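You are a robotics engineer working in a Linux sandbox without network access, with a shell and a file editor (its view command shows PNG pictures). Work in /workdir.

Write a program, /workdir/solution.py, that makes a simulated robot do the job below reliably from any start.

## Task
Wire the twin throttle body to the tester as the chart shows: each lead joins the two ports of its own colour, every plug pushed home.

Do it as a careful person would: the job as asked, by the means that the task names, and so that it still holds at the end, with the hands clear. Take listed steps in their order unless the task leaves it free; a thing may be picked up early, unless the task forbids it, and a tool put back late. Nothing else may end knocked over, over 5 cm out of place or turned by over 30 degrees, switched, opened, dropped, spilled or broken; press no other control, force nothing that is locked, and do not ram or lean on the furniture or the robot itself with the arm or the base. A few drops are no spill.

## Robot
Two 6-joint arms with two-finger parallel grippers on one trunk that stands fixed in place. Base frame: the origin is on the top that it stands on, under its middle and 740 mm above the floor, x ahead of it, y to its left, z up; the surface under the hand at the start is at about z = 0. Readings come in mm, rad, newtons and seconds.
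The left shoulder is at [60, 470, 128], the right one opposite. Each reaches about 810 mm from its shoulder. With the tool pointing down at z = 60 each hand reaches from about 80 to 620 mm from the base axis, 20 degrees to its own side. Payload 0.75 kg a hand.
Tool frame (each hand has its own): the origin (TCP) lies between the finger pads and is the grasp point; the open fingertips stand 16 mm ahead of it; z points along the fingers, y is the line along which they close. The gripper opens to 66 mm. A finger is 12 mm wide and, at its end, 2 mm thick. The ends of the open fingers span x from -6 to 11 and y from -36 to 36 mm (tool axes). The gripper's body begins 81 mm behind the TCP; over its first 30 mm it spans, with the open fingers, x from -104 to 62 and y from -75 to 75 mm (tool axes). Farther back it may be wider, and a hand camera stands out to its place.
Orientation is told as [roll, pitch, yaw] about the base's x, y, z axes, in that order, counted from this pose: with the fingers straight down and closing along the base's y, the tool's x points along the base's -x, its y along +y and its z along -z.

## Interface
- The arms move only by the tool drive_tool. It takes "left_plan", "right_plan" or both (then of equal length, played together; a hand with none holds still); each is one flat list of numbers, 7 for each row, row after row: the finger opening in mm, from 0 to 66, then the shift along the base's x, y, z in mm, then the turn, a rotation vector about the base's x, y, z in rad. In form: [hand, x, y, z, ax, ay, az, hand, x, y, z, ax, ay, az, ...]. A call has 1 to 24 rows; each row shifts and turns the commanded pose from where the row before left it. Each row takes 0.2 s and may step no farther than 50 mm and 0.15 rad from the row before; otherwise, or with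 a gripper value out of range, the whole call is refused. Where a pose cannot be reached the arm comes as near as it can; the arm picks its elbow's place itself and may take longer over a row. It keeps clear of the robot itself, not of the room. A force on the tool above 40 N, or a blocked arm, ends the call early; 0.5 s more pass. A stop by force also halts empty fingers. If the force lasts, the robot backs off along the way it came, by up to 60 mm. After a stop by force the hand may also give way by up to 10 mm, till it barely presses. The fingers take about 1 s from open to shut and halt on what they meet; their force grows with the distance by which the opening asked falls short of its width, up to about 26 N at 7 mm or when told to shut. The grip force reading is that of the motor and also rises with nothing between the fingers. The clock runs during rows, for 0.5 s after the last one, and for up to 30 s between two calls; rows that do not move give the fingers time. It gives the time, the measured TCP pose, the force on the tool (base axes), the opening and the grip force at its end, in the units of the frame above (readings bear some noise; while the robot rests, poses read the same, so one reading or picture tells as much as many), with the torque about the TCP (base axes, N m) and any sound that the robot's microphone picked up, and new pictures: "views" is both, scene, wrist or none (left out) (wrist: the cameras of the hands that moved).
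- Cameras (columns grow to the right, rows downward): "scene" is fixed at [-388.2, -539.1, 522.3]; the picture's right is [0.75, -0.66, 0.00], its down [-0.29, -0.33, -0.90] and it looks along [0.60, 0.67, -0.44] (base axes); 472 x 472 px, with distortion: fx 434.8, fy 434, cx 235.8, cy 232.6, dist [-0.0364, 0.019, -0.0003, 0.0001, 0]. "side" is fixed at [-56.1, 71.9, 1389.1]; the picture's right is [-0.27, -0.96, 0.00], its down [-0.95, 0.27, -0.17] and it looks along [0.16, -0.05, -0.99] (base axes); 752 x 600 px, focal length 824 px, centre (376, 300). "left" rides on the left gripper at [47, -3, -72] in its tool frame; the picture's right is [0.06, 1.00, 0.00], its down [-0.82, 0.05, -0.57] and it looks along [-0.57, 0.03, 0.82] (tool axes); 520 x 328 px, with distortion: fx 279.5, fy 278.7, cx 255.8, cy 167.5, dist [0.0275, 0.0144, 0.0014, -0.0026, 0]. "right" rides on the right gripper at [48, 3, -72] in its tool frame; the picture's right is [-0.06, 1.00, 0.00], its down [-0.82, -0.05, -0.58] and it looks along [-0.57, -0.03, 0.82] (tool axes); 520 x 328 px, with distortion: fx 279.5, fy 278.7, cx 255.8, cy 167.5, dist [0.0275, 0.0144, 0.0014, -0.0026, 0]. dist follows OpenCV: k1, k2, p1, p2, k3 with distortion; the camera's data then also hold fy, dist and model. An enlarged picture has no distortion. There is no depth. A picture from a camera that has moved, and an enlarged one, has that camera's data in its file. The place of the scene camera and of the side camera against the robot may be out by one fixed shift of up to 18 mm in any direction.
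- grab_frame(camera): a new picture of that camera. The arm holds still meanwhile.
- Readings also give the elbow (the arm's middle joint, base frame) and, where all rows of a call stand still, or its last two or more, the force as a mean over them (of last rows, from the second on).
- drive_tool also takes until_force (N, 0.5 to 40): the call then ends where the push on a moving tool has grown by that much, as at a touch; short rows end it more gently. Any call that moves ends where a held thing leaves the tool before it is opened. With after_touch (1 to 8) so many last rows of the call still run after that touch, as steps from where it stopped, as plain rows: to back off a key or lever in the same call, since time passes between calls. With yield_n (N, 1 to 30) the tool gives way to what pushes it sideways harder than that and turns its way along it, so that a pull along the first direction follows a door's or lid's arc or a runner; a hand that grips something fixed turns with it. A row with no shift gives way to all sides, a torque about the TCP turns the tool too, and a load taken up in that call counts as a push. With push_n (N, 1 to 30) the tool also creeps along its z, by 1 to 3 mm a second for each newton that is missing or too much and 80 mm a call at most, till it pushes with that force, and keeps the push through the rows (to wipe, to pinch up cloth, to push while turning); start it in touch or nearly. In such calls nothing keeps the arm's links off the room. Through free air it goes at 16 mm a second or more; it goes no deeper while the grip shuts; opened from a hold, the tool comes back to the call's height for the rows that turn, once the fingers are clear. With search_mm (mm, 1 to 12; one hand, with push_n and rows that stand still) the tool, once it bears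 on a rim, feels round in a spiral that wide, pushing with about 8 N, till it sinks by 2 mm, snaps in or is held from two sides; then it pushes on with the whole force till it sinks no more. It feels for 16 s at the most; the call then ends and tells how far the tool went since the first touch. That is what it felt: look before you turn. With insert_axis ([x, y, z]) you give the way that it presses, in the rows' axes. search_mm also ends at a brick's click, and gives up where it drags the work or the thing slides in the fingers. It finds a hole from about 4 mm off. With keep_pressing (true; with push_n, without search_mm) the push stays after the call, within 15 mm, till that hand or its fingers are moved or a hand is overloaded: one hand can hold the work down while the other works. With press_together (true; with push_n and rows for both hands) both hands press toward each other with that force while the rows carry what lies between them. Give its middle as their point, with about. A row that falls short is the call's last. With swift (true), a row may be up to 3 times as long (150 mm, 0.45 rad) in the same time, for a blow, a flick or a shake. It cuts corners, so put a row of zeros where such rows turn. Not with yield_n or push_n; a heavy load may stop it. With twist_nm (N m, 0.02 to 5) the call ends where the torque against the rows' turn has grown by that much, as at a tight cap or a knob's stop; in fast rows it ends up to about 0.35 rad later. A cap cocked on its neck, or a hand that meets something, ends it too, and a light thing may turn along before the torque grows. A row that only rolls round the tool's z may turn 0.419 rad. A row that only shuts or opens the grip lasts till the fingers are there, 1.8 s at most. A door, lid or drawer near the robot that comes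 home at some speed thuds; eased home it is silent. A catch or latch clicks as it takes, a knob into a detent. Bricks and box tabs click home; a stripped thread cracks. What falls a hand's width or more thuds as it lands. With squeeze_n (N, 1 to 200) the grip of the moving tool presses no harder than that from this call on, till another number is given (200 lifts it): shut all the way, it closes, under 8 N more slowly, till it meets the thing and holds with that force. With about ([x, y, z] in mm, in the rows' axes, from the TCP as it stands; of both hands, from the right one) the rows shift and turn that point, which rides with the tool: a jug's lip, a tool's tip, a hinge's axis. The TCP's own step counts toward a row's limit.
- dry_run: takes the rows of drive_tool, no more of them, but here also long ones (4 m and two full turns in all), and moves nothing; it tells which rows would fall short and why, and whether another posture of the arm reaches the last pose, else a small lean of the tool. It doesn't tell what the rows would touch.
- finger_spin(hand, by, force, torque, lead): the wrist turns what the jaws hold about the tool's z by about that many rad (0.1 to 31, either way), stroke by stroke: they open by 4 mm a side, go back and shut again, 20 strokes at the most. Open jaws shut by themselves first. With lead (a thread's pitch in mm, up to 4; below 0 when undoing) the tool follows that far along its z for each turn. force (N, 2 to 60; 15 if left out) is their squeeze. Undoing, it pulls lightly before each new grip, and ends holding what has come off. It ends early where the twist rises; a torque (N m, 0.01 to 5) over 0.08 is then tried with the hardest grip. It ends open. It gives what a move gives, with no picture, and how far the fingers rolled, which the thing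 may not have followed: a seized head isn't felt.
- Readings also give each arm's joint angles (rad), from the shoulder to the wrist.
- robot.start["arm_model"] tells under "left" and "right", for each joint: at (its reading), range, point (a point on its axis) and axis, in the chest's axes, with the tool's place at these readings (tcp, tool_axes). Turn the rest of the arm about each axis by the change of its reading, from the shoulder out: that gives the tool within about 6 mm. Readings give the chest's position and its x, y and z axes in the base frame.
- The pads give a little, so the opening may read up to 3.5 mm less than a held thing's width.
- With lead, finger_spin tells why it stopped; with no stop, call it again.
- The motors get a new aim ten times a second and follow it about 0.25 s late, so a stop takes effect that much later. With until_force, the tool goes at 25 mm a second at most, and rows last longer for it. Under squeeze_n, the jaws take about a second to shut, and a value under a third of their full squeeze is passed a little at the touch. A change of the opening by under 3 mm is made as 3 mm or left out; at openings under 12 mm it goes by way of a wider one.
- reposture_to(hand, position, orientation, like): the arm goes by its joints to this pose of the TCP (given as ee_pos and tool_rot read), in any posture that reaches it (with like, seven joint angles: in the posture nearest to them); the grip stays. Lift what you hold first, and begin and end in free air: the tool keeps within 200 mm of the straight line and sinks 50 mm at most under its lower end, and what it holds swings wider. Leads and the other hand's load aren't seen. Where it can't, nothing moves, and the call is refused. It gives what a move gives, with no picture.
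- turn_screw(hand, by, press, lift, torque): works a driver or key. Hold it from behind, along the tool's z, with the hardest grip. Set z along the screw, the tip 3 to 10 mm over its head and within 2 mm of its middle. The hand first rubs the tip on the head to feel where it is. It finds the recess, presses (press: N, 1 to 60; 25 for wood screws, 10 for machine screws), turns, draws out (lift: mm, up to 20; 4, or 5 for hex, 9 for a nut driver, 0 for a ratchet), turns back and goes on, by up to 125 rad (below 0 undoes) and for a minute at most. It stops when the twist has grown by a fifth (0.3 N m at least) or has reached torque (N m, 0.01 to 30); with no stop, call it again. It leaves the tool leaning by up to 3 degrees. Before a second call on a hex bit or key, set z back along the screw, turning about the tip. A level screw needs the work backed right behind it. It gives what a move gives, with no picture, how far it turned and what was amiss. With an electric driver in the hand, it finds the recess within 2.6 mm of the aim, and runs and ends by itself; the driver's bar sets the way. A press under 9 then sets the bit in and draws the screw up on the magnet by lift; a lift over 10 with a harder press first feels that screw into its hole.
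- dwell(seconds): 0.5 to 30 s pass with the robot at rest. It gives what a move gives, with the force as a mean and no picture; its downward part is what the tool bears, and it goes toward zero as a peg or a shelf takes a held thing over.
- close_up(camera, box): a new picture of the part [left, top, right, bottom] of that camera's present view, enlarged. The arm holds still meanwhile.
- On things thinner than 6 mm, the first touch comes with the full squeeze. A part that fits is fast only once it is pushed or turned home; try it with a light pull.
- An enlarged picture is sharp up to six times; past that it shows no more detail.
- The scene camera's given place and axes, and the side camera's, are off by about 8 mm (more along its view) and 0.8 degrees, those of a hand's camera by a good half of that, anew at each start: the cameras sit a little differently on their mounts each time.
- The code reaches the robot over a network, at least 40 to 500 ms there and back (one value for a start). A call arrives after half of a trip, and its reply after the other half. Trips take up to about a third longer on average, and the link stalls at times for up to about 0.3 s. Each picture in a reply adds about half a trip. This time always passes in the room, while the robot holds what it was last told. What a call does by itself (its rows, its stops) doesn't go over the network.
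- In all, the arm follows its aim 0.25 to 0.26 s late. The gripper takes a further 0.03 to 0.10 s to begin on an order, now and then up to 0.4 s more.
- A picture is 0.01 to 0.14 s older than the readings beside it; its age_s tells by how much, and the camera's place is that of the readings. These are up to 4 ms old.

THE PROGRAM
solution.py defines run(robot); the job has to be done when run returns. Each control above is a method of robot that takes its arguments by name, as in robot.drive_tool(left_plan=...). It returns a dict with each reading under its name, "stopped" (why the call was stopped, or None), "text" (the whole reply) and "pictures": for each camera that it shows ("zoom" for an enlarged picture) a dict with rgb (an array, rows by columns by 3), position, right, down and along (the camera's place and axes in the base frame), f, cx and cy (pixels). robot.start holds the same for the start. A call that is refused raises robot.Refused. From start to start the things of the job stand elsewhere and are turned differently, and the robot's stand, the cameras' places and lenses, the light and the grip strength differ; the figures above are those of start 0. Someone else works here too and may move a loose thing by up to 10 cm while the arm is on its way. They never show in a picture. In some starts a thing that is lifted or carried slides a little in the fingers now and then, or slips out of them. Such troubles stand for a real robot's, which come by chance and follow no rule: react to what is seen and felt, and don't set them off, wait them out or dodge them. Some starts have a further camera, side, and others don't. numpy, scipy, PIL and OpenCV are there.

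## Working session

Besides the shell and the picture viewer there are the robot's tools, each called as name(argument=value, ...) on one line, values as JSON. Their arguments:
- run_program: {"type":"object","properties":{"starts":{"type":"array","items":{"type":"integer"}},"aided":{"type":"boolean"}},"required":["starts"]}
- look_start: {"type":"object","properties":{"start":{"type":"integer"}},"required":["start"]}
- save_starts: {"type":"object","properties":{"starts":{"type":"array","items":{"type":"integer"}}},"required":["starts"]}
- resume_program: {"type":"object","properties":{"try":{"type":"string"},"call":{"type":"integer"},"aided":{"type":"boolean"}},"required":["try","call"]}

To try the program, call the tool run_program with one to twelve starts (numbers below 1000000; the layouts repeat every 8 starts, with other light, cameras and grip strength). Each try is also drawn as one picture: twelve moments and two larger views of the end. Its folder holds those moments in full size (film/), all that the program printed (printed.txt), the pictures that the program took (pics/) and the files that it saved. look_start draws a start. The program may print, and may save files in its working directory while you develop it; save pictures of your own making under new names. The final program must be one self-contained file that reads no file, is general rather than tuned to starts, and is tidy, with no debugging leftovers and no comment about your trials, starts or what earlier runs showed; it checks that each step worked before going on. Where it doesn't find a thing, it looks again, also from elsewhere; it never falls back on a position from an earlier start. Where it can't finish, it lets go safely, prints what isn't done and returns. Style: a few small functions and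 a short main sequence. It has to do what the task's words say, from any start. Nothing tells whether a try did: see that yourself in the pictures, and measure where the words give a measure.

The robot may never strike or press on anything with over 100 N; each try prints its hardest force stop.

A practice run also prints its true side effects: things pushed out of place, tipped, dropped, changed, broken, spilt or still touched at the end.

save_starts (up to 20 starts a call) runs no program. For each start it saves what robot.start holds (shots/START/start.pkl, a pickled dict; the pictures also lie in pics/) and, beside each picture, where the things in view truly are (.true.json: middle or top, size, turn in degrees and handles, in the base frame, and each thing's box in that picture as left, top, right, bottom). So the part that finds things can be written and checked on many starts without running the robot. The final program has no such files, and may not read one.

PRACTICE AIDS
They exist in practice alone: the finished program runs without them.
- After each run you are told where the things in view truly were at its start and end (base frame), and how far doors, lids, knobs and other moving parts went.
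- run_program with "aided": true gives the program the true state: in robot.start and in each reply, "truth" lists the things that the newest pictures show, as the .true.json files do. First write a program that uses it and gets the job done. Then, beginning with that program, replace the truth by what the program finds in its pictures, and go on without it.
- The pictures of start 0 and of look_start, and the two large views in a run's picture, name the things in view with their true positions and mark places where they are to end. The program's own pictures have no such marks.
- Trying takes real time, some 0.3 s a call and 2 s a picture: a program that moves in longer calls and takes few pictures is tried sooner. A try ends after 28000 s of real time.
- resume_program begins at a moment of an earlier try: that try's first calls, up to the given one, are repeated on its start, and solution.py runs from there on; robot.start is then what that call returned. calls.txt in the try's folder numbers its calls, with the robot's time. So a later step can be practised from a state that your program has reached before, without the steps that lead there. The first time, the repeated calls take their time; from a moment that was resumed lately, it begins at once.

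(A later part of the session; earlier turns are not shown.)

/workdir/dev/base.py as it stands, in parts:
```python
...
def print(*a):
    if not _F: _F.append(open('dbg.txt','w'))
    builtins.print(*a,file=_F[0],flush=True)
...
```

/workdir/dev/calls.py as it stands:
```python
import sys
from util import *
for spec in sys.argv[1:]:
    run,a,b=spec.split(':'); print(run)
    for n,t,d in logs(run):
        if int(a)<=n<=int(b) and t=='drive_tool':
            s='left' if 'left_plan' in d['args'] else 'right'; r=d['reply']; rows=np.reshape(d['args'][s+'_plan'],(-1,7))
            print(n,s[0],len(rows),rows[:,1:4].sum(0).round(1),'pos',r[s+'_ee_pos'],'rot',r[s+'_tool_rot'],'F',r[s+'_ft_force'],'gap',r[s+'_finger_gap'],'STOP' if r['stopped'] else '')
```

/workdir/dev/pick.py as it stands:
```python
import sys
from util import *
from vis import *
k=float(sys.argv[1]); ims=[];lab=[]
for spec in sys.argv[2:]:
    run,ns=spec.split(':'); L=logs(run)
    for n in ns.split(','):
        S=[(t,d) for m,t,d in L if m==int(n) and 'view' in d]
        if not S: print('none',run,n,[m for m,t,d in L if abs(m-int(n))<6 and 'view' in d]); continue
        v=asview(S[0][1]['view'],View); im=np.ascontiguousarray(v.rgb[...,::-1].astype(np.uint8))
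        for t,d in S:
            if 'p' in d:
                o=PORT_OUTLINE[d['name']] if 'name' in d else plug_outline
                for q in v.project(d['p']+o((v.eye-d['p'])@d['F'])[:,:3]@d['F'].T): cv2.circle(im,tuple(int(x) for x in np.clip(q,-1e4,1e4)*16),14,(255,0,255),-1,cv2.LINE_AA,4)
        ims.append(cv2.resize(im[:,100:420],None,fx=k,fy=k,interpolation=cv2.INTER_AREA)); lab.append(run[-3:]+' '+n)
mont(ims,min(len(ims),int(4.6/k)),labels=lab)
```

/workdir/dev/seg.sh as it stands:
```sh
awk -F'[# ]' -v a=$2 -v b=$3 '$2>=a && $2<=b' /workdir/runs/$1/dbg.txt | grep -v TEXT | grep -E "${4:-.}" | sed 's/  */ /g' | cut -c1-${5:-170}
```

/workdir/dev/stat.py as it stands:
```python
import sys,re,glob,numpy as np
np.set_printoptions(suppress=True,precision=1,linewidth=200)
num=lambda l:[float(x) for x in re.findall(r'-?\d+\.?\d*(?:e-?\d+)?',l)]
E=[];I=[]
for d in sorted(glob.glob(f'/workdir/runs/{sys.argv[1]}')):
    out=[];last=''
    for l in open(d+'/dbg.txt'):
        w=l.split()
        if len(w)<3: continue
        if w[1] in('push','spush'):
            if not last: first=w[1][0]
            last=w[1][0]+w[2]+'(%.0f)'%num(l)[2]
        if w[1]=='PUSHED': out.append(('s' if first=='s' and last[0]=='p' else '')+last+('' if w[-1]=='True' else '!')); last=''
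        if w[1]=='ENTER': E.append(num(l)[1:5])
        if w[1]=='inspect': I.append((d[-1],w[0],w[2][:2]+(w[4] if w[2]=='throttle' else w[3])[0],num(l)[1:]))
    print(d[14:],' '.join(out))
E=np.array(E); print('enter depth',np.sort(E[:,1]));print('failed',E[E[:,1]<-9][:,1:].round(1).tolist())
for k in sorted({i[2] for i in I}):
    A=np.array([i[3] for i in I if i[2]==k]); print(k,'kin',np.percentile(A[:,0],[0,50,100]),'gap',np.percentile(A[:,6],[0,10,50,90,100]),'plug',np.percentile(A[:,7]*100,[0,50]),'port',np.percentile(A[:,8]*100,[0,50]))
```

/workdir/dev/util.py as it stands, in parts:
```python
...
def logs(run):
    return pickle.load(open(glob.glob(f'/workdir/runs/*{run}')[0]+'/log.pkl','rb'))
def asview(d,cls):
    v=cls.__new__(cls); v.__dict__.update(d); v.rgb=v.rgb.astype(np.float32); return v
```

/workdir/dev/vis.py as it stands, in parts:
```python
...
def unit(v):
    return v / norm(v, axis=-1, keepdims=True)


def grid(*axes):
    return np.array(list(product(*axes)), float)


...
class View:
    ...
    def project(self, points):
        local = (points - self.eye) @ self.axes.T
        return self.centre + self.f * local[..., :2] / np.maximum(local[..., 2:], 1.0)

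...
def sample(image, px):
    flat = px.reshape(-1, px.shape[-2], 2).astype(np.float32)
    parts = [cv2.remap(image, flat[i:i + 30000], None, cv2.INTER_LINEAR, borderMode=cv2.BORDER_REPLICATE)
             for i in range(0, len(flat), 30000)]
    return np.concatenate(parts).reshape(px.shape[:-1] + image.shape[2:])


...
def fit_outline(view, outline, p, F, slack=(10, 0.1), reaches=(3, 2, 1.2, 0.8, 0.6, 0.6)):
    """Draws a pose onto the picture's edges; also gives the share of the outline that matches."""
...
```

View /workdir/pics/m.png

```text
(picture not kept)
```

```bash
cd /workdir/dev && sh seg.sh 021_start0 128 225; python3 stat.py '021*'
```

```text
#128 scan g(186,218,7)1.00 w(110,-176,0)1.00 y(226,-122,37)1.00 r(296,298,29)0.99 g(190,164,22)0.98 y(251,-156,37)0.96 r(322,264,29)0.94 w(112,-134,0)0.88
#128 order ['yellow', 'white', 'green', 'red']
#128 JOB yellow [ 226. -122. 8.] throttle body 167.89 left
#130 gaze [ 226. -122. 8.] [(array([ 224., -118., 8.]), 1.0), (array([ 252., -152., 8.]), 0.95)]
#130 grasp [20. 0.23 -0.28 0. ] 6.31
#137 take 25 [ 239.56 -108.3 5.03] [35.78 0.96] 0.99 miss [0.17 0.13 2.96] [-1.4 3.7 -0.1]
#138 SETBACK stopped in row 1 (left hand): the force on the tool changed by as much as was asked; the commanded pose now lies on the row's line, as far along as the tool 
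#143 scan g(184,220,7)1.00 w(110,-176,0)1.00 g(188,166,22)1.00 r(294,300,29)0.99 y(226,-122,37)0.98 y(251,-156,37)0.96 r(318,266,29)0.95 w(112,-134,0)0.84
#143 order ['yellow', 'white', 'green', 'red']
#143 JOB yellow [ 226. -122. 8.] throttle body 167.89 left
#145 gaze [ 226. -122. 8.] [(array([ 222., -116., 8.]), 1.0), (array([ 250., -150., 8.]), 1.0)]
#145 grasp [54. 0.35 -0.21 -0.55] -3.2
#145 CORD
#152 take 25 [ 238.56 -107.8 5.38] [35.53 0.59] 0.5 miss [-0.24 -0.34 -1.71] [ 0.5 -9. 0.3]
#154 take 12 [ 236.14 -109.28 6.96] [34.95 -1.06] 0.59 miss [2.45 2.7 0.07] [-2.3 14.8 0.4]
#159 take 0 [ 237.34 -109.64 6.07] [35.41 -0.16] 0.53 miss [-0.97 -0.28 0.66] [ 0.3 -11.2 3.9]
#160 gap 2.9 True
#162 spot [135. 107.89 8. ]
#171 gaze [138.81 110.05 25.59] [(array([164., 142., 8.]), 1.0)]
#171 grasp [20. 0.35 0. 0. ] 0.1
#178 take 25 [169. 156.02 7.03] [57.17 0.78] 1.0 miss [ 1.06 -0.64 -0.84] [ 0.3 -2.7 -0.9]
#182 take 12 [169.21 155.99 6.96] [57.14 0.84] 1.0 miss [-0.12 1.41 -0.79] [-0.9 2.6 -1.7]
#186 take 0 [169.16 156.35 7.02] [57.24 1. ] 0.98 miss [ 0.04 0.07 -0.98] [ 0.1 -2.5 0.2]
#187 gap 14.5 True
#190 held [-19.23 0.04 17.24] [-54.16 -0.36 18.71] 0.91 14.5
#194 held [-19.2 0.13 17.19] [-54.18 -0.13 18.64] 0.91 14.5
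#194 room 12.84
#199 held [-19.29 0.07 17.24] [-54.25 -0.21 18.44] 0.89 14.5
#199 port [ 0.17 0.87 -0.94] 0.8 plug at [-31.58 -0.26 -1.87] F [ 0. -0.4 0.9]
#204 held [-19.25 0.06 17.25] [-54.18 -0.23 18.66] 0.9 14.5
#204 port [0.27 0.06 0.18] 0.79 plug at [-22.01 -0.26 0.37] F [ 1. -2.8 -1.3]
#208 held [-19.25 0.04 17.32] [-54.16 -0.26 18.7 ] 0.89 14.5
#208 port [ 0.14 -0.06 -0.08] 0.67 plug at [-14.96 -1.01 0.7 ] F [ 0.1 -1.1 0.6]
#209 feel 0.5 [-11.22 1.08 -0.39] [ 0.1 -0.7 -0.5]
#210 feel 4 [-10.39 0.23 -0.57] [-0.4 -3.1 -4.6]
#211 feel 9 [-8.84 0.16 -0.21] [-4.3 -4.9 -4.9]
#212 held [-19.46 -0.14 16.85] [-54.59 -0.83 17.39] 0.89 14.5
#212 ENTER 0.3 [-8.79 -0.03 0.3 ]
#214 push 15 [-5.42 -0.22 1.51] [-16. 1.8 -1.4] False
#216 push 18 [-3.41 -0.42 1.62] [-15.6 -2.8 -1.8] False
#218 push 21 [-0.67 0.15 1.24] [-0.2 0.8 -0.6] True
#220 PUSHED throttle body yellow left 168.75 True
#224 scan g(186,218,7)0.99 r(294,298,29)0.99 g(190,168,15)0.97 y(258,-172,-22)0.96 r(320,264,29)0.94 w(156,-52,15)0.81 w(146,-34,45)0.76
#224 order ['yellow', 'white', 'green', 'red']
#224 JOB yellow [ 258. -172. 8.] tester -83.1 right
021_start0 p18(2) p15(-1) p21(-1) p18(0) p30(3) p36(4)! p24(-0) p15(-1)
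021_start1 p36(-1)! p18(1) p21(0) p21(2) p27(1) p36(-2)! p21(-1) p24(1) p21(2) p24(3) p18(-1) p24(-0)
021_start2 p18(1) p21(-1) p18(1) p24(-1) p18(-0) p18(2) p21(1)
021_start3 p15(-1) p27(1) p24(0) p27(-0) p18(-0) p21(3) p21(1) p18(2) p15(1) p27(2)
021_start4 p15(-0) p21(0) p18(0) p24(1) p24(1) p18(0) p18(-0) p18(1) p21(0) p15(-1)
021_start5 p15(-2) p21(-2) p21(-1) p15(-1) p21(1) p21(1) p18(1) p15(-0) p15(0) p27(-1)
021_start6 p18(2) p21(-1) p15(2) p18(-1) p21(3) p24(1) p15(1) p18(0) p18(1) p18(1)
021_start7 p15(-1) p15(1) p15(-0) p21(2) p21(1) p18(-1) p18(0) p15(-1) p18(1) p24(-0)
enter depth [-18.8 -12.3 -10.8 -10.8 -10.8 -10.7 -10.4 -10.4 -10.2  -9.3  -9.2  -9.   -8.8  -8.8  -8.5  -8.2  -8.2  -8.1  -7.9  -7.8  -7.8  -7.7  -7.6  -7.6  -7.5  -7.4  -7.4  -7.3  -7.3  -7.3  -7.2  -7.1  -7.1
  -7.1  -7.   -7.   -7.   -7.   -7.   -6.9  -6.9  -6.8  -6.8  -6.8  -6.8  -6.8  -6.8  -6.7  -6.7  -6.7  -6.6  -6.6  -6.5  -6.5  -6.5  -6.5  -6.5  -6.4  -6.4  -6.4  -6.4  -6.3  -6.3  -6.3  -6.2  -6.1
  -6.1  -6.1  -6.   -6.   -5.9  -5.8  -5.8  -5.7  -5.7  -5.6  -5.6  -5.5  -5.4  -5.3  -5.3  -5.3  -5.2  -5.   -5.   -4.8  -3.3  -0.3]
failed [[-10.4, -1.6, -3.4], [-9.0, 0.3, 0.4], [-10.4, -2.3, -0.5], [-9.2, -2.2, -0.8], [-9.4, -3.9, -2.5], [-10.8, -2.2, -0.6], [-10.2, -2.2, -1.2], [-12.3, 2.2, -1.4], [-10.8, -2.1, -3.1], [-10.7, -1.8, -1.0], [-10.8, -3.0, -0.2], [-18.8, -3.3, -1.8]]
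teg kin [0.3 1.1 2.6] gap [0.1 0.1 0.4 0.5 0.6] plug [81. 98.] port [54. 60.]
teo kin [0.2 1.8 2.8] gap [0.1 0.1 0.1 0.8 0.9] plug [96. 97.] port [56. 60.]
ter kin [-0.4  1.8  2.5] gap [0.  0.1 0.3 0.4 0.5] plug [95. 98.] port [56. 58.]
tew kin [1.1 1.6 2.9] gap [0.4 0.4 0.5 1.1 1.2] plug [88. 93.] port [56. 60.]
tey kin [-1.2  0.8  3.7] gap [-0.1  0.2  0.6  1.1  1.3] plug [92. 96.] port [54. 57.]
thg kin [-2.1 -0.8  0.6] gap [0.2 0.3 0.3 0.8 1.2] plug [90. 94.] port [66. 66.]
tho kin [-1.7 -1.4  0.1] gap [0.1 0.1 0.5 0.6 0.6] plug [92. 94.] port [60. 63.]
thr kin [-1.6 -0.8  0.2] gap [0.1 0.2 0.4 1.1 1.5] plug [88. 94.] port [64. 67.]
thw kin [-3.5 -1.1 -0.3] gap [0.7 0.8 1.1 2.9 3. ] plug [89. 92.] port [54. 57.]
thy kin [-9.9 -2.3  0.8] gap [-0.9  0.3  1.6  7.   7.1] plug [72. 94.] port [53. 60.]
```

```bash
cd /workdir/dev && sh seg.sh 021_start0 329 402 . 140; python3 show.py 021_start0 plug 329 375 0.55
```

```text
#329 scan g(184,224,7)1.00 g(190,174,15)0.99 r(292,304,37)0.98 w(166,30,45)0.96 r(316,268,29)0.95
#329 order ['white', 'green', 'red']
#329 JOB white [166. 30. 8.] throttle body 77.9 left
#331 gaze [166. 30. 8.] [(array([168., 26., 8.]), 0.77)]
#331 grasp [20. 0.35 0. 0. ] 0.04
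#338 take 25 [179.77 37.19 4.99] [38.02 1.71] 0.63 miss [-1.45 -1.56 5.99] [-0.2 0.7 0.5]
#343 take 12 [180.77 39.91 3.27] [38.98 2.7 ] 0.7 miss [-1.96 -1.84 -1.23] [ -0.5 -10. -1.7]
#348 take 0 [174.89 34.86 -3.83] [ 36.97 -34.29] 0.63 miss [ 3.31 1.9 -4.24] [-0.9 2.8 1.5]
#349 gap 14.5 True
#352 held [-10.56 5.3 25.81] [-31.2 2.03 48.02] 0.62 14.5
#356 held [-13.7 3.84 32.18] [-30.18 4.97 48.45] 0.56 14.5
#356 room 13.16
#361 held [-12.4 3.54 29.94] [-30.83 6.31 47.88] 0.61 14.5
#361 port [ 0.98 -2.43 2.09] 0.29 plug at [-35.12 3.74 -5.19] F [-0.6 0.4 0.3]
#364 held [-12.59 8.58 29.82] [-30.15 7. 48.22] 0.56 14.5
#364 port [1.53 2.33 4.13] 0.28 plug at [-23.72 3.45 -3.55] F [-0.3 -1.8 -2.1]
#369 held [-14.61 3.77 33.12] [-29.92 7.36 48.31] 0.65 14.5
#369 port [0.02 0.15 0.05] 0.09 plug at [-10.69 -7.29 0.42] F [-0.4 -2. 0. ]
#370 feel 0.5 [-10.42 -1.38 0.96] [ 0. -1.9 -1.2]
#371 feel 4 [-4.09 1.32 1.54] [-0.5 -1.2 -1. ]
#372 feel 9 [8.24 4.15 4.23] [-1.7 -1.6 -0.2]
#373 held [-10.01 2.77 25.99] [-30.14 7.36 48.17] 0.62 14.5
#373 ENTER 0.3 [-0.29 4.03 3.98]
#375 push 15 [1.43 0.45 2.2 ] [-16.2 1.4 1.7] False
#377 push 18 [ 2.17 -0.46 1.22] [-19.8 -2.3 0.7] False
#379 push 21 [ 2.72 -0.81 0.68] [-20.5 -4.7 -1.2] False
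#381 push 24 [ 3.23 -1.39 0.37] [-23.4 -1.4 -1.5] False
#383 push 27 [ 3.46 -0.56 -0.31] [0.1 3.5 0.2] False
#385 push 30 [ 3.47 -0.92 -0.1 ] [0.4 4.3 0.4] False
#387 push 33 [ 3.62 -1.02 -0.03] [ 0.3 4.6 -0.1] False
#389 push 36 [ 3.8 -1.29 0.14] [ 0.2 3.6 -0.6] False
#391 PUSHED throttle body white left 77.9 False
#402 scan g(186,218,7)1.00 g(190,168,15)0.98 r(296,298,29)0.98 r(320,264,29)0.95 w(216,78,74)0.93
#402 order ['white', 'green', 'red']
#402 JOB white [216. 78. 8.] throttle body 77.9 left
```

View /workdir/pics/m.png

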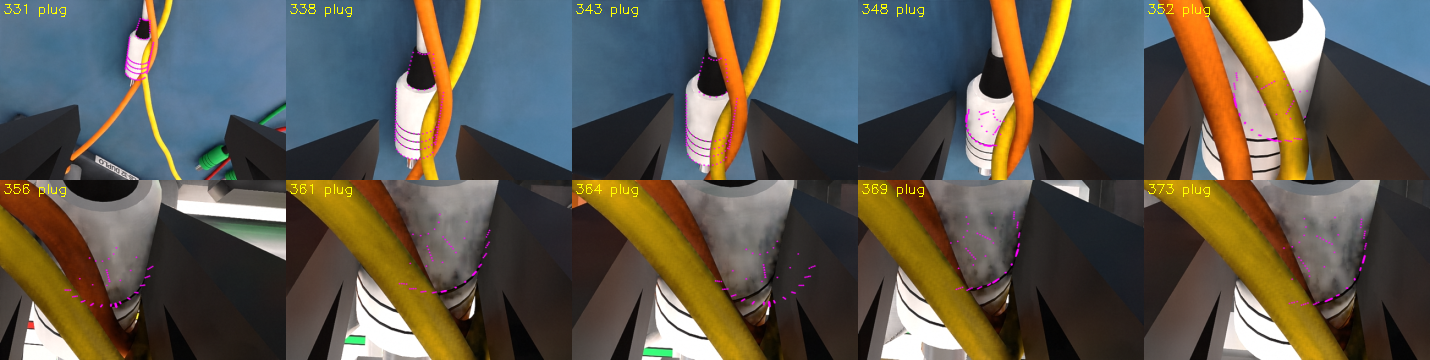

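```bash
cd /workdir/dev && sh seg.sh 021_start0 494 507 . 150; python3 calls.py 021_start0:504:507 021_start1:385:388 021_start7:96:99| cut -c1-150; sh seg.sh 021_start1 371 388 'grasp|take' 150;  sh seg.sh 021_start7 87 99 'grasp|take' 150; python3 pick.py 0.75 021_start0:486,496,505,506 021_start1:373,386,387 021_start7:89,97,98 021_start4:501,554,571 021_start3:465,634,682 021_start5:471,585 021_start6:420
```

```text
#494 scan r(302,266,22)0.99 r(274,300,29)0.98 w(214,84,74)0.84 g(242,138,22)0.79
#494 order ['red', 'green', 'white']
#494 JOB red [302. 266. 8.] tester -128.1 left
#496 gaze [302. 266. 8.] [(array([306., 268., 8.]), 1.0), (array([280., 304., 8.]), 0.9)]
#496 grasp [70. 0.35 0. 0. ] 18.76
#496 CORD
#501 take 25 [319.06 273.81 8.8 ] [23.17 0.73] 0.97 miss [ 2.19 -0.01 -1.09] [-0.5 -1.5 0.3]
#503 take 12 [318.99 273.95 8.71] [23.15 0.68] 0.95 miss [1.11 0.48 0.32] [-0.3 -1.1 3.3]
#507 SETBACK the left hand has met something
021_start0
504 l 1 [  3.8   2.  -11.7] pos [255.7, 249.7, 19.8] rot [0.016, -0.387, 0.389] F [-2.8, -1.8, 12.1] gap 23.5 
505 l 9 [ 0.3 -3.   1.3] pos [255.7, 249.2, 19.8] rot [0.019, -0.394, 0.382] F [-4.2, 2.2, 10.4] gap 24.0 
506 l 9 [-0.2 -0.2 -0.8] pos [255.7, 249.3, 19.8] rot [0.019, -0.394, 0.382] F [-3.7, 0.9, 11.5] gap 23.6 
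507 l 9 [-0.2 -0.2 -0.8] pos [255.9, 249.2, 19.8] rot [0.017, -0.393, 0.389] F [-5.4, 5.1, 16.3] gap 24.1 
021_start1
386 l 1 [ 14.4   9.3 -10.3] pos [257.0, 49.7, 39.0] rot [-0.374, -0.794, 0.878] F [-7.8, -4.7, 12.6] gap 22.2 
387 l 9 [ 9.3  6.1 -2.3] pos [259.5, 50.4, 36.6] rot [-0.368, -0.786, 0.89] F [-8.8, -14.9, 12.5] gap 22.4 
388 l 9 [ 4.2  3.8 -1.9] pos [260.2, 51.2, 35.6] rot [-0.366, -0.789, 0.892] F [-12.1, -10.7, 13.6] gap 22.2 
021_start7
96 r 1 [  3.8  -2.4 -14.4] pos [138.8, -181.0, 35.1] rot [-0.011, -0.384, 0.042] F [-0.3, 0.3, 2.8] gap 23.1 
98 r 1 [  5.4  -0.2 -12.8] pos [143.1, -182.1, 23.7] rot [-0.005, -0.382, 0.037] F [-2.9, -0.1, 7.9] gap 23.1 
99 r 9 [-0.3  1.9  0.6] pos [143.3, -181.4, 22.9] rot [-0.009, -0.379, 0.042] F [-4.3, -4.1, 13.3] gap 23.7 
#373 grasp [20. 0.7 -0.28 0. ] 12.32
#380 take 25 [283.98 82.86 8.08] [47.47 -2.86] 0.55 miss [ 2.5 -7.65 -0.38] [ 3.5 -9.1 -1.9]
#385 take 12 [285.27 89.52 8.32] [53.84 -6.75] 0.67 miss [-5.39 -5.1 -0.36] [-3.3 -6.1 3.8]
#89 grasp [20. 0.35 0. 0. ] 0.29
#95 take 25 [ 165.78 -189.19 9.86] [-4.95 -0.87] 0.98 miss [ 1.99 -1.81 -1.62] [ 0.5 0.6 -2.6]
#97 take 12 [ 165.89 -189.05 9.65] [-4.85 -0.8 ] 0.98 miss [-1.42 -0.83 1.17] [-0.3 0.3 2.8]
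none 021_start0 505 [501, 503]
none 021_start0 506 [501, 503, 511, 511]
none 021_start1 386 [385]
none 021_start1 387 [385, 392, 392]
none 021_start7 98 [95, 97, 103, 103]
none 021_start4 571 [567, 570, 576, 576]
none 021_start3 682 [677, 681, 687, 687]
none 021_start5 471 [470, 476, 476]
none 021_start5 585 [581, 584, 590, 590]
```

View /workdir/pics/m.png

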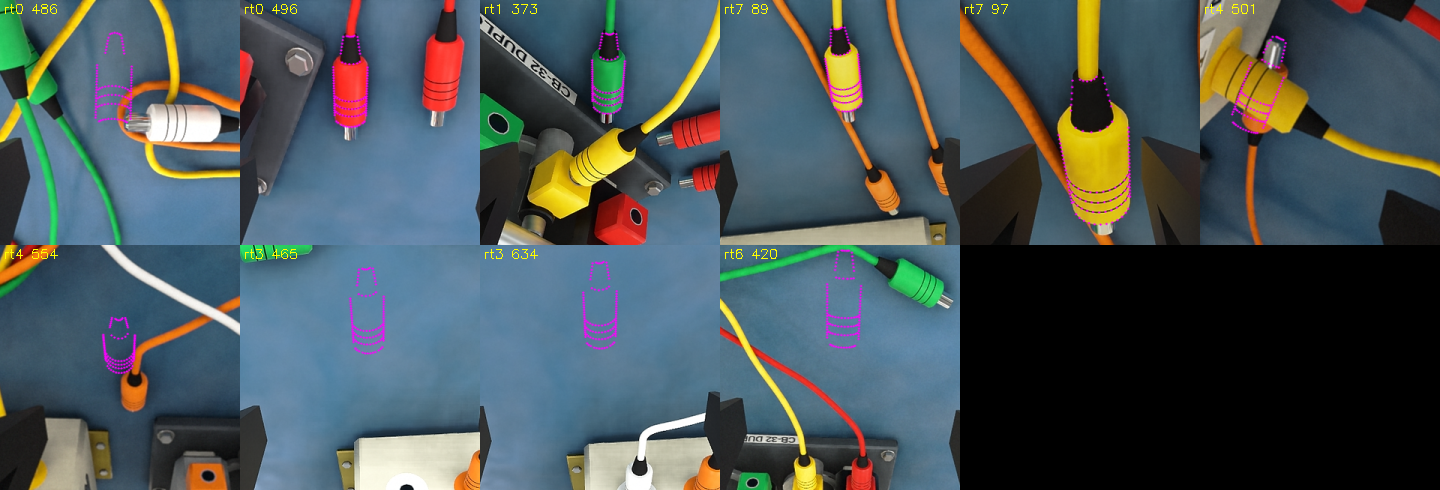

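```bash
cd /workdir/dev && for s in "3 655 683" "4 540 572" "5 454 472" "5 566 586"; do set -- $s; echo start $1; sh seg.sh 021_start$1 $2 $3 'gaze|grasp|take|gap|spot' 130; done; grep -h "at 41 N" -B3 ../runs/021_start3/dbg.txt | cut -c1-150 | head -5; python3 - <<'E'
from util import *
for s in range(8):
    L=logs(f'021_start{s}'); spots=[int(l.split()[0][1:]) for l in open(f'/workdir/runs/021_start{s}/dbg.txt') if ' spot ' in l]
    for sp in spots:
        prev=None
        for n,t,d in L:
            if n>sp and t=='drive_tool':
                side='left' if 'left_plan' in d['args'] else 'right'
                if d['args'][side+'_plan'][0]>10: print(s,sp,prev[side+'_ee_pos'],prev[side+'_ft_force'],prev[side+'_finger_gap'],bool(prev['stopped'])); break
                prev=d['reply']
E
python3 pick.py 0.75 021_start3:663,677,681 021_start4:559,567,570 021_start5:456,470,574,581,584 021_start0:404
```

```text
start 3
#656 take 0 [ 69.37 -151.9 6.07] [-40.45 0.58] 0.87 miss [ 1.7 -0.28 -0.37] [ 0.2 -3.1 -1.5]
#657 gap 3.5 True
#659 spot [ 135. -241.83 8. ]
#668 gaze [ 136.28 -241.06 16.67] [(array([ 156., -218., 8.]), 0.65)]
#668 grasp [20. 0.35 0. 0. ] 0.24
#672 take 25 [ 157.96 -232.87 8. ] [-82.5 0. ] 0.49 miss [ 0.92 0.26 -3.34] [0.5 2.3 3. ]
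#677 take 12 [ 158.1 -225.41 -1.21] [-86. -38.59] 0.54 miss [-2.38 -2.59 -5.84] [ 1.2 4.7 -2.6]
#681 take 0 [ 158.1 -225.41 -1.21] [-86. -38.59] 0.46 miss [ 0.3 -0.05 0.09] [ 1.6 1.3 -0.6]
#682 gap 0.0 False
start 4
#542 take 0 [270.65 26.65 8.87] [-77.21 -0.92] 0.4 miss [ 1.16 -1.69 1.93] [ 0.9 -2.6 2.7]
#543 gap 2.0 False
#545 spot [195. 84.35 8. ]
#554 gaze [193.11 80.7 23.02] []
#559 gaze [238. 72. 8.] [(array([254., 82., 8.]), 0.88)]
#559 grasp [54. 0. 0. 0.] -10.35
#563 take 25 [257.27 90.2 7.57] [ -8.8 -16.69] 0.88 miss [ 2.24 -15.69 -1.63] [-0.9 1.6 1.2]
#567 take 12 [257.27 90.2 7.57] [ -8.8 -16.69] 0.07 miss [ 1.34 0.73 -1.28] [ 0.7 -1.2 -0.2]
#570 take 0 [257.27 90.2 7.57] [ -8.8 -16.69] 0.1 miss [ 0.04 -0.55 -0.44] [ 0.7 0.2 -0.1]
#571 gap 0.0 False
start 5
#456 gaze [264. -76. 8.] [(array([270., -72., 8.]), 0.95)]
#456 grasp [70. 0.17 0. 0. ] 19.57
#463 take 25 [277.81 -71.27 5.51] [ 6.71 -13.18] 0.49 miss [2.81 0.6 2.31] [-2.3 7.2 -0.8]
#465 take 12 [279.89 -73.23 5.26] [11.94 -0.18] 0.94 miss [-1.52 8.97 1.91] [-1. 5.8 1. ]
#470 take 0 [275.51 -73.87 0.59] [ 13.56 -25.4 ] 0.66 miss [-3.89 1.77 -2.52] [ 2.4 -13.5 4.9]
#471 gap 0.0 True
start 5
#573 gaze [200.42 -28.17 12.04] [(array([206., -40., 8.]), 0.97)]
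#573 grasp [20. 0.35 0. 0. ] 0.24
#578 take 25 [213.5 -52.99 8. ] [-60. 0.] 0.48 miss [-0.19 -1.24 0.18] [ 0. 0.7 -1.7]
#581 take 12 [213.5 -52.99 8. ] [-60. 0.] 0.52 miss [ 0.52 -0.92 -0.3 ] [0.1 3.4 0.8]
#584 take 0 [213.5 -52.99 8. ] [-60. 0.] 0.52 miss [ 0.45 -0.43 -0.63] [1.4 7. 2.7]
#585 gap 0.0 False
#621 take 0 [ 134.46 -302.53   11.7 ] [-100.41    9.92] 0.96 miss [1.18 0.81 0.88] [ 0.9  0.4 11.4]
#622 gap 3.0 True
#624 spot [ 175.   -301.83    8.  ]
#631 TEXT ['stopped in row 4 (right hand): the force on the tool passed its limit at 41 N (the readings are from after the stop); the commanded pose i
0 162 [111.3, 116.2, 32.7] [0.3, -1.9, 2.8] 2.9 False
1 414 [79.7, 66.6, 29.2] [-0.6, -1.0, 1.6] 1.9 False
1 643 [120.9, 108.9, 36.2] [-0.4, -1.6, 2.6] 1.8 False
3 152 [199.7, -45.8, 23.7] [0.6, -1.0, 2.7] 14.6 False
3 350 [90.6, -87.5, 30.2] [0.1, 1.5, 3.1] 1.9 False
3 456 [144.2, -279.6, 28.7] [1.0, -0.4, 1.1] 1.9 False
3 624 [141.1, -265.0, 28.8] [5.5, 25.3, 8.1] 2.7 False
3 659 [97.3, -238.8, 30.1] [0.6, 3.6, 4.0] 3.0 False
4 545 [158.5, 70.1, 34.6] [0.9, -0.9, 2.9] 2.0 False
5 495 [158.0, -10.7, 30.3] [2.1, -2.1, 3.5] 2.1 False
5 564 [180.0, -39.4, 28.4] [0.4, -2.2, 2.6] 14.3 False
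5 611 [100.2, -235.2, 30.0] [0.7, 1.2, 2.2] 1.8 False
6 411 [96.7, 91.0, 60.0] [-0.2, -1.5, 1.9] 2.2 False
6 445 [160.2, -13.4, 25.4] [0.3, -0.5, 2.8] 2.2 False
none 021_start3 663 [668, 668]
none 021_start5 574 [573, 573, 578]
```

View /workdir/pics/m.png

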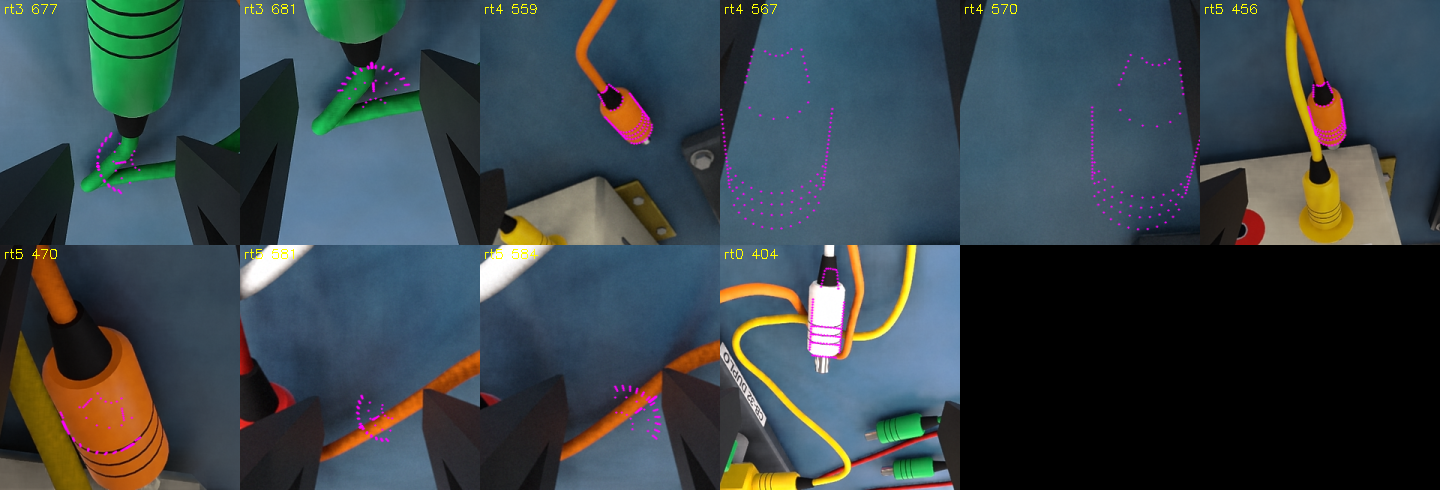

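```bash
cd /workdir/dev && sh seg.sh 021_start1 328 371 'port|feel|ENTER|push|held' 120 | tail -19; sh seg.sh 021_start1 75 112 'ENTER|push' 120; cat > boot_test.py <<'E'
from util import *
from vis import *
R=[]
for s in range(8):
    for n,t,d in logs(f'021_start{s}'):
        if t!='plug': continue
        v=asview(d['view'],View); p,F=d['p'],d['F']
        m=fit_outline(v,plug_outline,p,F,(1,0.02),(0.6,))[2]
        side=unit(np.cross(F[:,0],p-v.eye)); up=np.cross(side,F[:,0]); up*=np.sign(up@(v.eye-p))
        A=np.array([F[:,0],side,up]); L=v.rgb.max(2)
        bp=v.project(p+grid((-33,-36,-39),(-2,0,2),(3,))@A)
        boot=np.median(sample(L,bp)); body=np.median(sample(L,v.project(p+grid((-3,-18,-26),(-5,0,5),(6,))@A)))
        R.append((s,n,m,boot/body,((bp>0)&(bp<v.size)).all()))
R=np.array(R)
for lo,hi in((0.85,1.1),(0.75,.85),(.65,.75),(.52,.65)):
    S=R[(R[:,2]>lo)&(R[:,2]<=hi)]; print(lo,len(S),np.percentile(S[:,3],[0,50,90,99,100]),S[:,4].mean(),[(int(a),int(b),round(float(c),2)) for a,b,_,c,_ in S if c>0.55][:30])
E
python3 boot_test.py
```

```text
#331 held [-16.47 0.6 32.13] [-33.18 -0.15 46.71] 0.71 14.3
#331 port [-0.16 4.38 1.92] 0.32 plug at [-24.65 -3.55 -3.96] F [ 0. -0.2 -0.8]
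#336 held [-17.62 0.57 33.59] [-33.46 -0.23 46.51] 0.73 14.3
#336 port [-0.25 -0.78 3.62] 0.32 plug at [-21.4 0.39 -2.87] F [ 0.2 -1.4 -1.6]
#338 held [-17.24 0.61 33.13] [-33.35 -0.13 46.59] 0.71 14.3
#338 port [-0. -0.6 1.74] 0.24 plug at [-14.87 1.51 -1.39] F [-1. 5.3 0.7]
#339 feel 0.5 [-10.6 -1.15 2.44] [ 0.2 0.7 -1.6]
#340 feel 4 [-4.11 0.98 1.93] [-1.4 0.5 -1.6]
#341 feel 9 [-4.26 -0.59 1.6 ] [-10. 3.7 -1.6]
#342 held [-16.81 0.58 32.19] [-33.55 -0.16 46.45] 0.73 14.3
#342 ENTER 0.3 [-5.27 -0.63 1.79]
#344 push 15 [-5.16 -1.73 1.27] [-15.9 -2.6 -0.5] False
#346 push 18 [-4.57 -1.76 -0.35] [-19.5 -1.3 -0.9] False
#348 push 21 [-4.59 -1.88 -0.66] [-22.5 0.2 -1.9] False
#350 push 24 [-3.72 -0.96 -1.7 ] [-0.2 5. 0.8] False
#352 push 27 [-3. -0.51 -3.66] [0. 4.7 0.3] False
#354 push 30 [-2.61 0.18 -4.51] [ 0. 4.8 -0.1] False
#356 push 33 [-2.15 0.8 -5.6 ] [0.2 5.4 0. ] False
#358 push 36 [-2.09 1.73 -6.17] [0.2 6. 0.9] False
#76 ENTER 0.3 [-10.45 -1.64 -3.43]
#88 ENTER 0.3 [-6.81 0.36 0.23]
#90 push 15 [-3.12 0.46 0.95] [-17.3 -9. -4.3] False
#92 push 18 [-0.59 0.52 0.05] [-19.9 -5.4 -4.5] False
#94 push 21 [-1.04 0.69 -0.51] [-0.4 6.7 -1. ] False
#96 push 24 [-0.96 0.75 -0.5 ] [-0.5 13.5 -1.1] False
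#98 push 27 [-0.85 0.63 -0.29] [-2.5 19. -0.5] False
#100 push 30 [-0.89 0.2 0.18] [-4. 21.9 -1.7] False
#102 push 33 [-0.7 0.04 0.42] [-5.7 26. -3.4] False
#104 push 36 [-0.83 -0.03 1.02] [-8.5 26.6 -5.7] False
0.85 724 [0.05 0.13 0.19 0.23 0.26] 1.0 []
0.75 176 [0.05 0.12 0.19 0.71 1.04] 1.0 [(3, 571, 1.04), (3, 780, 0.71), (7, 408, 0.71)]
0.65 57 [0.03 0.14 0.95 1.77 2.32] 1.0 [(1, 322, 0.92), (1, 331, 0.83), (1, 336, 0.84), (1, 338, 0.82), (1, 342, 0.84), (1, 524, 0.97), (3, 565, 1.08), (3, 711, 2.32), (3, 721, 0.95), (5, 470, 1.33), (7, 383, 0.95), (7, 402, 1.0), (7, 406, 0.91)]
0.52 21 [0.07 0.18 1.42 2.76 2.92] 0.9047619047619048 [(0, 348, 1.42), (0, 352, 1.12), (0, 361, 1.03), (0, 364, 1.33), (0, 369, 2.12), (4, 150, 1.21), (6, 408, 2.92)]
```

```bash
cd /workdir/dev && grep -h "inspect throttle body \(yellow\|white\)" ../runs/021_*/dbg.txt | sed 's/  */ /g' | cut -c1-150; python3 pick.py 1.1 021_start1:108,109,110,702,703,704,705,706,707,708,725,726,727 | tail -1; grep -n "search_mm" -B12 -A10 v2/job.py | cut -c1-170
```

```text
#110 inspect throttle body yellow [-7.31 1.34 1.78] [-4.75 0.49 0.38] gap 4.49 0.95 0.67
#703 inspect throttle body yellow [-9.12 0.86 0.74] [-6.94 -0.39 -0.21] gap 7.07 1.0 0.69
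#708 inspect throttle body white [-0.82 -0.44 1.11] [-1.73 -0.14 0.34] gap 1.49 0.94 0.6
#723 inspect throttle body yellow [-9.93 0.63 1.44] [-6.85 -0.34 -0.1 ] gap 6.92 1.0 0.69
#756 inspect throttle body yellow [0.75 1.16 1.31] [0.33 0.12 0.82] gap -0.94 0.96 0.58
#761 inspect throttle body white [-1.06 -0.33 0.8 ] [-1.03 -0.14 0.11] gap 0.96 0.93 0.6
#767 inspect throttle body yellow [-0.69 -0.44 0.97] [-1.28 -0.12 -0.41] gap 1.59 0.9 0.58
#771 inspect throttle body white [-1.15 -2.47 3.78] [-0.63 -0.02 -0.42] gap 0.95 0.89 0.57
#624 inspect throttle body yellow [-0.97 -0.8 0.9 ] [-0.74 -0.09 0.14] gap 0.63 0.89 0.57
#628 inspect throttle body white [-1.31 -0.72 0.62] [-2.71 -0.11 -0.16] gap 2.84 0.91 0.54
#735 inspect throttle body yellow [-2.33 0.73 0.73] [-2.87 0.08 0.42] gap 2.54 0.72 0.53
#739 inspect throttle body white [-3.49 0.99 1. ] [-3.76 -0.01 0.95] gap 3.01 0.95 0.56
#596 inspect throttle body yellow [-5.6 4.32 2.45] [-0.99 -0.13 -0.05] gap 1.02 0.91 0.6
#601 inspect throttle body white [-1.58 -0.42 1.17] [-0.77 -0.07 0.13] gap 0.67 0.92 0.56
#572 inspect throttle body yellow [-2.14 -0.35 1.05] [-1.16 -0.14 -0.09] gap 1.24 0.94 0.61
#577 inspect throttle body white [-0.3 0.48 0.55] [-0.99 -0.12 -0.2 ] gap 1.14 0.9 0.58
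none 021_start1 727 [723, 723, 730]
230-        log('ENTER', rise, (held_plug(arm).p - port.p) @ port.F)  # DBG
231-        if depth(held_plug(arm), port) > 3 - PIN_LENGTH:
232-            return
233-    raise Setback(f"the {port.colour} pin didn't find its hole")
234-
235-
236-def push_home(arm, port):
237-    """Pushes ever harder till the plug snaps in, and lets go of it."""
238-    arm.snapped = False
239-    _N[1] += 1  # DBG
240-    if _N[1] % 2:  # DBG
241-        for force in (12, 15, 18, 21):  # DBG
242:            arm.read(arm.robot.drive_tool(**{arm.side + '_plan': [0] * 21}, push_n=force, search_mm=2, insert_axis=port.F[:, 0].tolist()))  # DBG
243-            arm.lead = np.zeros(6) if _LOG[-1][2]['reply']['stopped'] else arm.J.T @ np.r_[-arm.force / 1000, 0, 0, 0] / STIFFNESS  # DBG
244-            log('spush', force, (held_plug(arm).p - port.p) @ port.F, arm.force, arm.snapped)  # DBG
245-            if arm.snapped: break  # DBG
246-    for force in range(12, 37, 3):
247-        if arm.snapped or depth(held_plug(arm), port) > 5:
248-            break
249-        with suppress(Setback):
250-            arm.dither(pressing(arm, port, min(force, 15)))
251-            arm.drive(*[pressing(arm, port, force)] * 2)
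252-        log('push', force, (held_plug(arm).p - port.p) @ port.F, arm.force, arm.snapped)  # DBG
```

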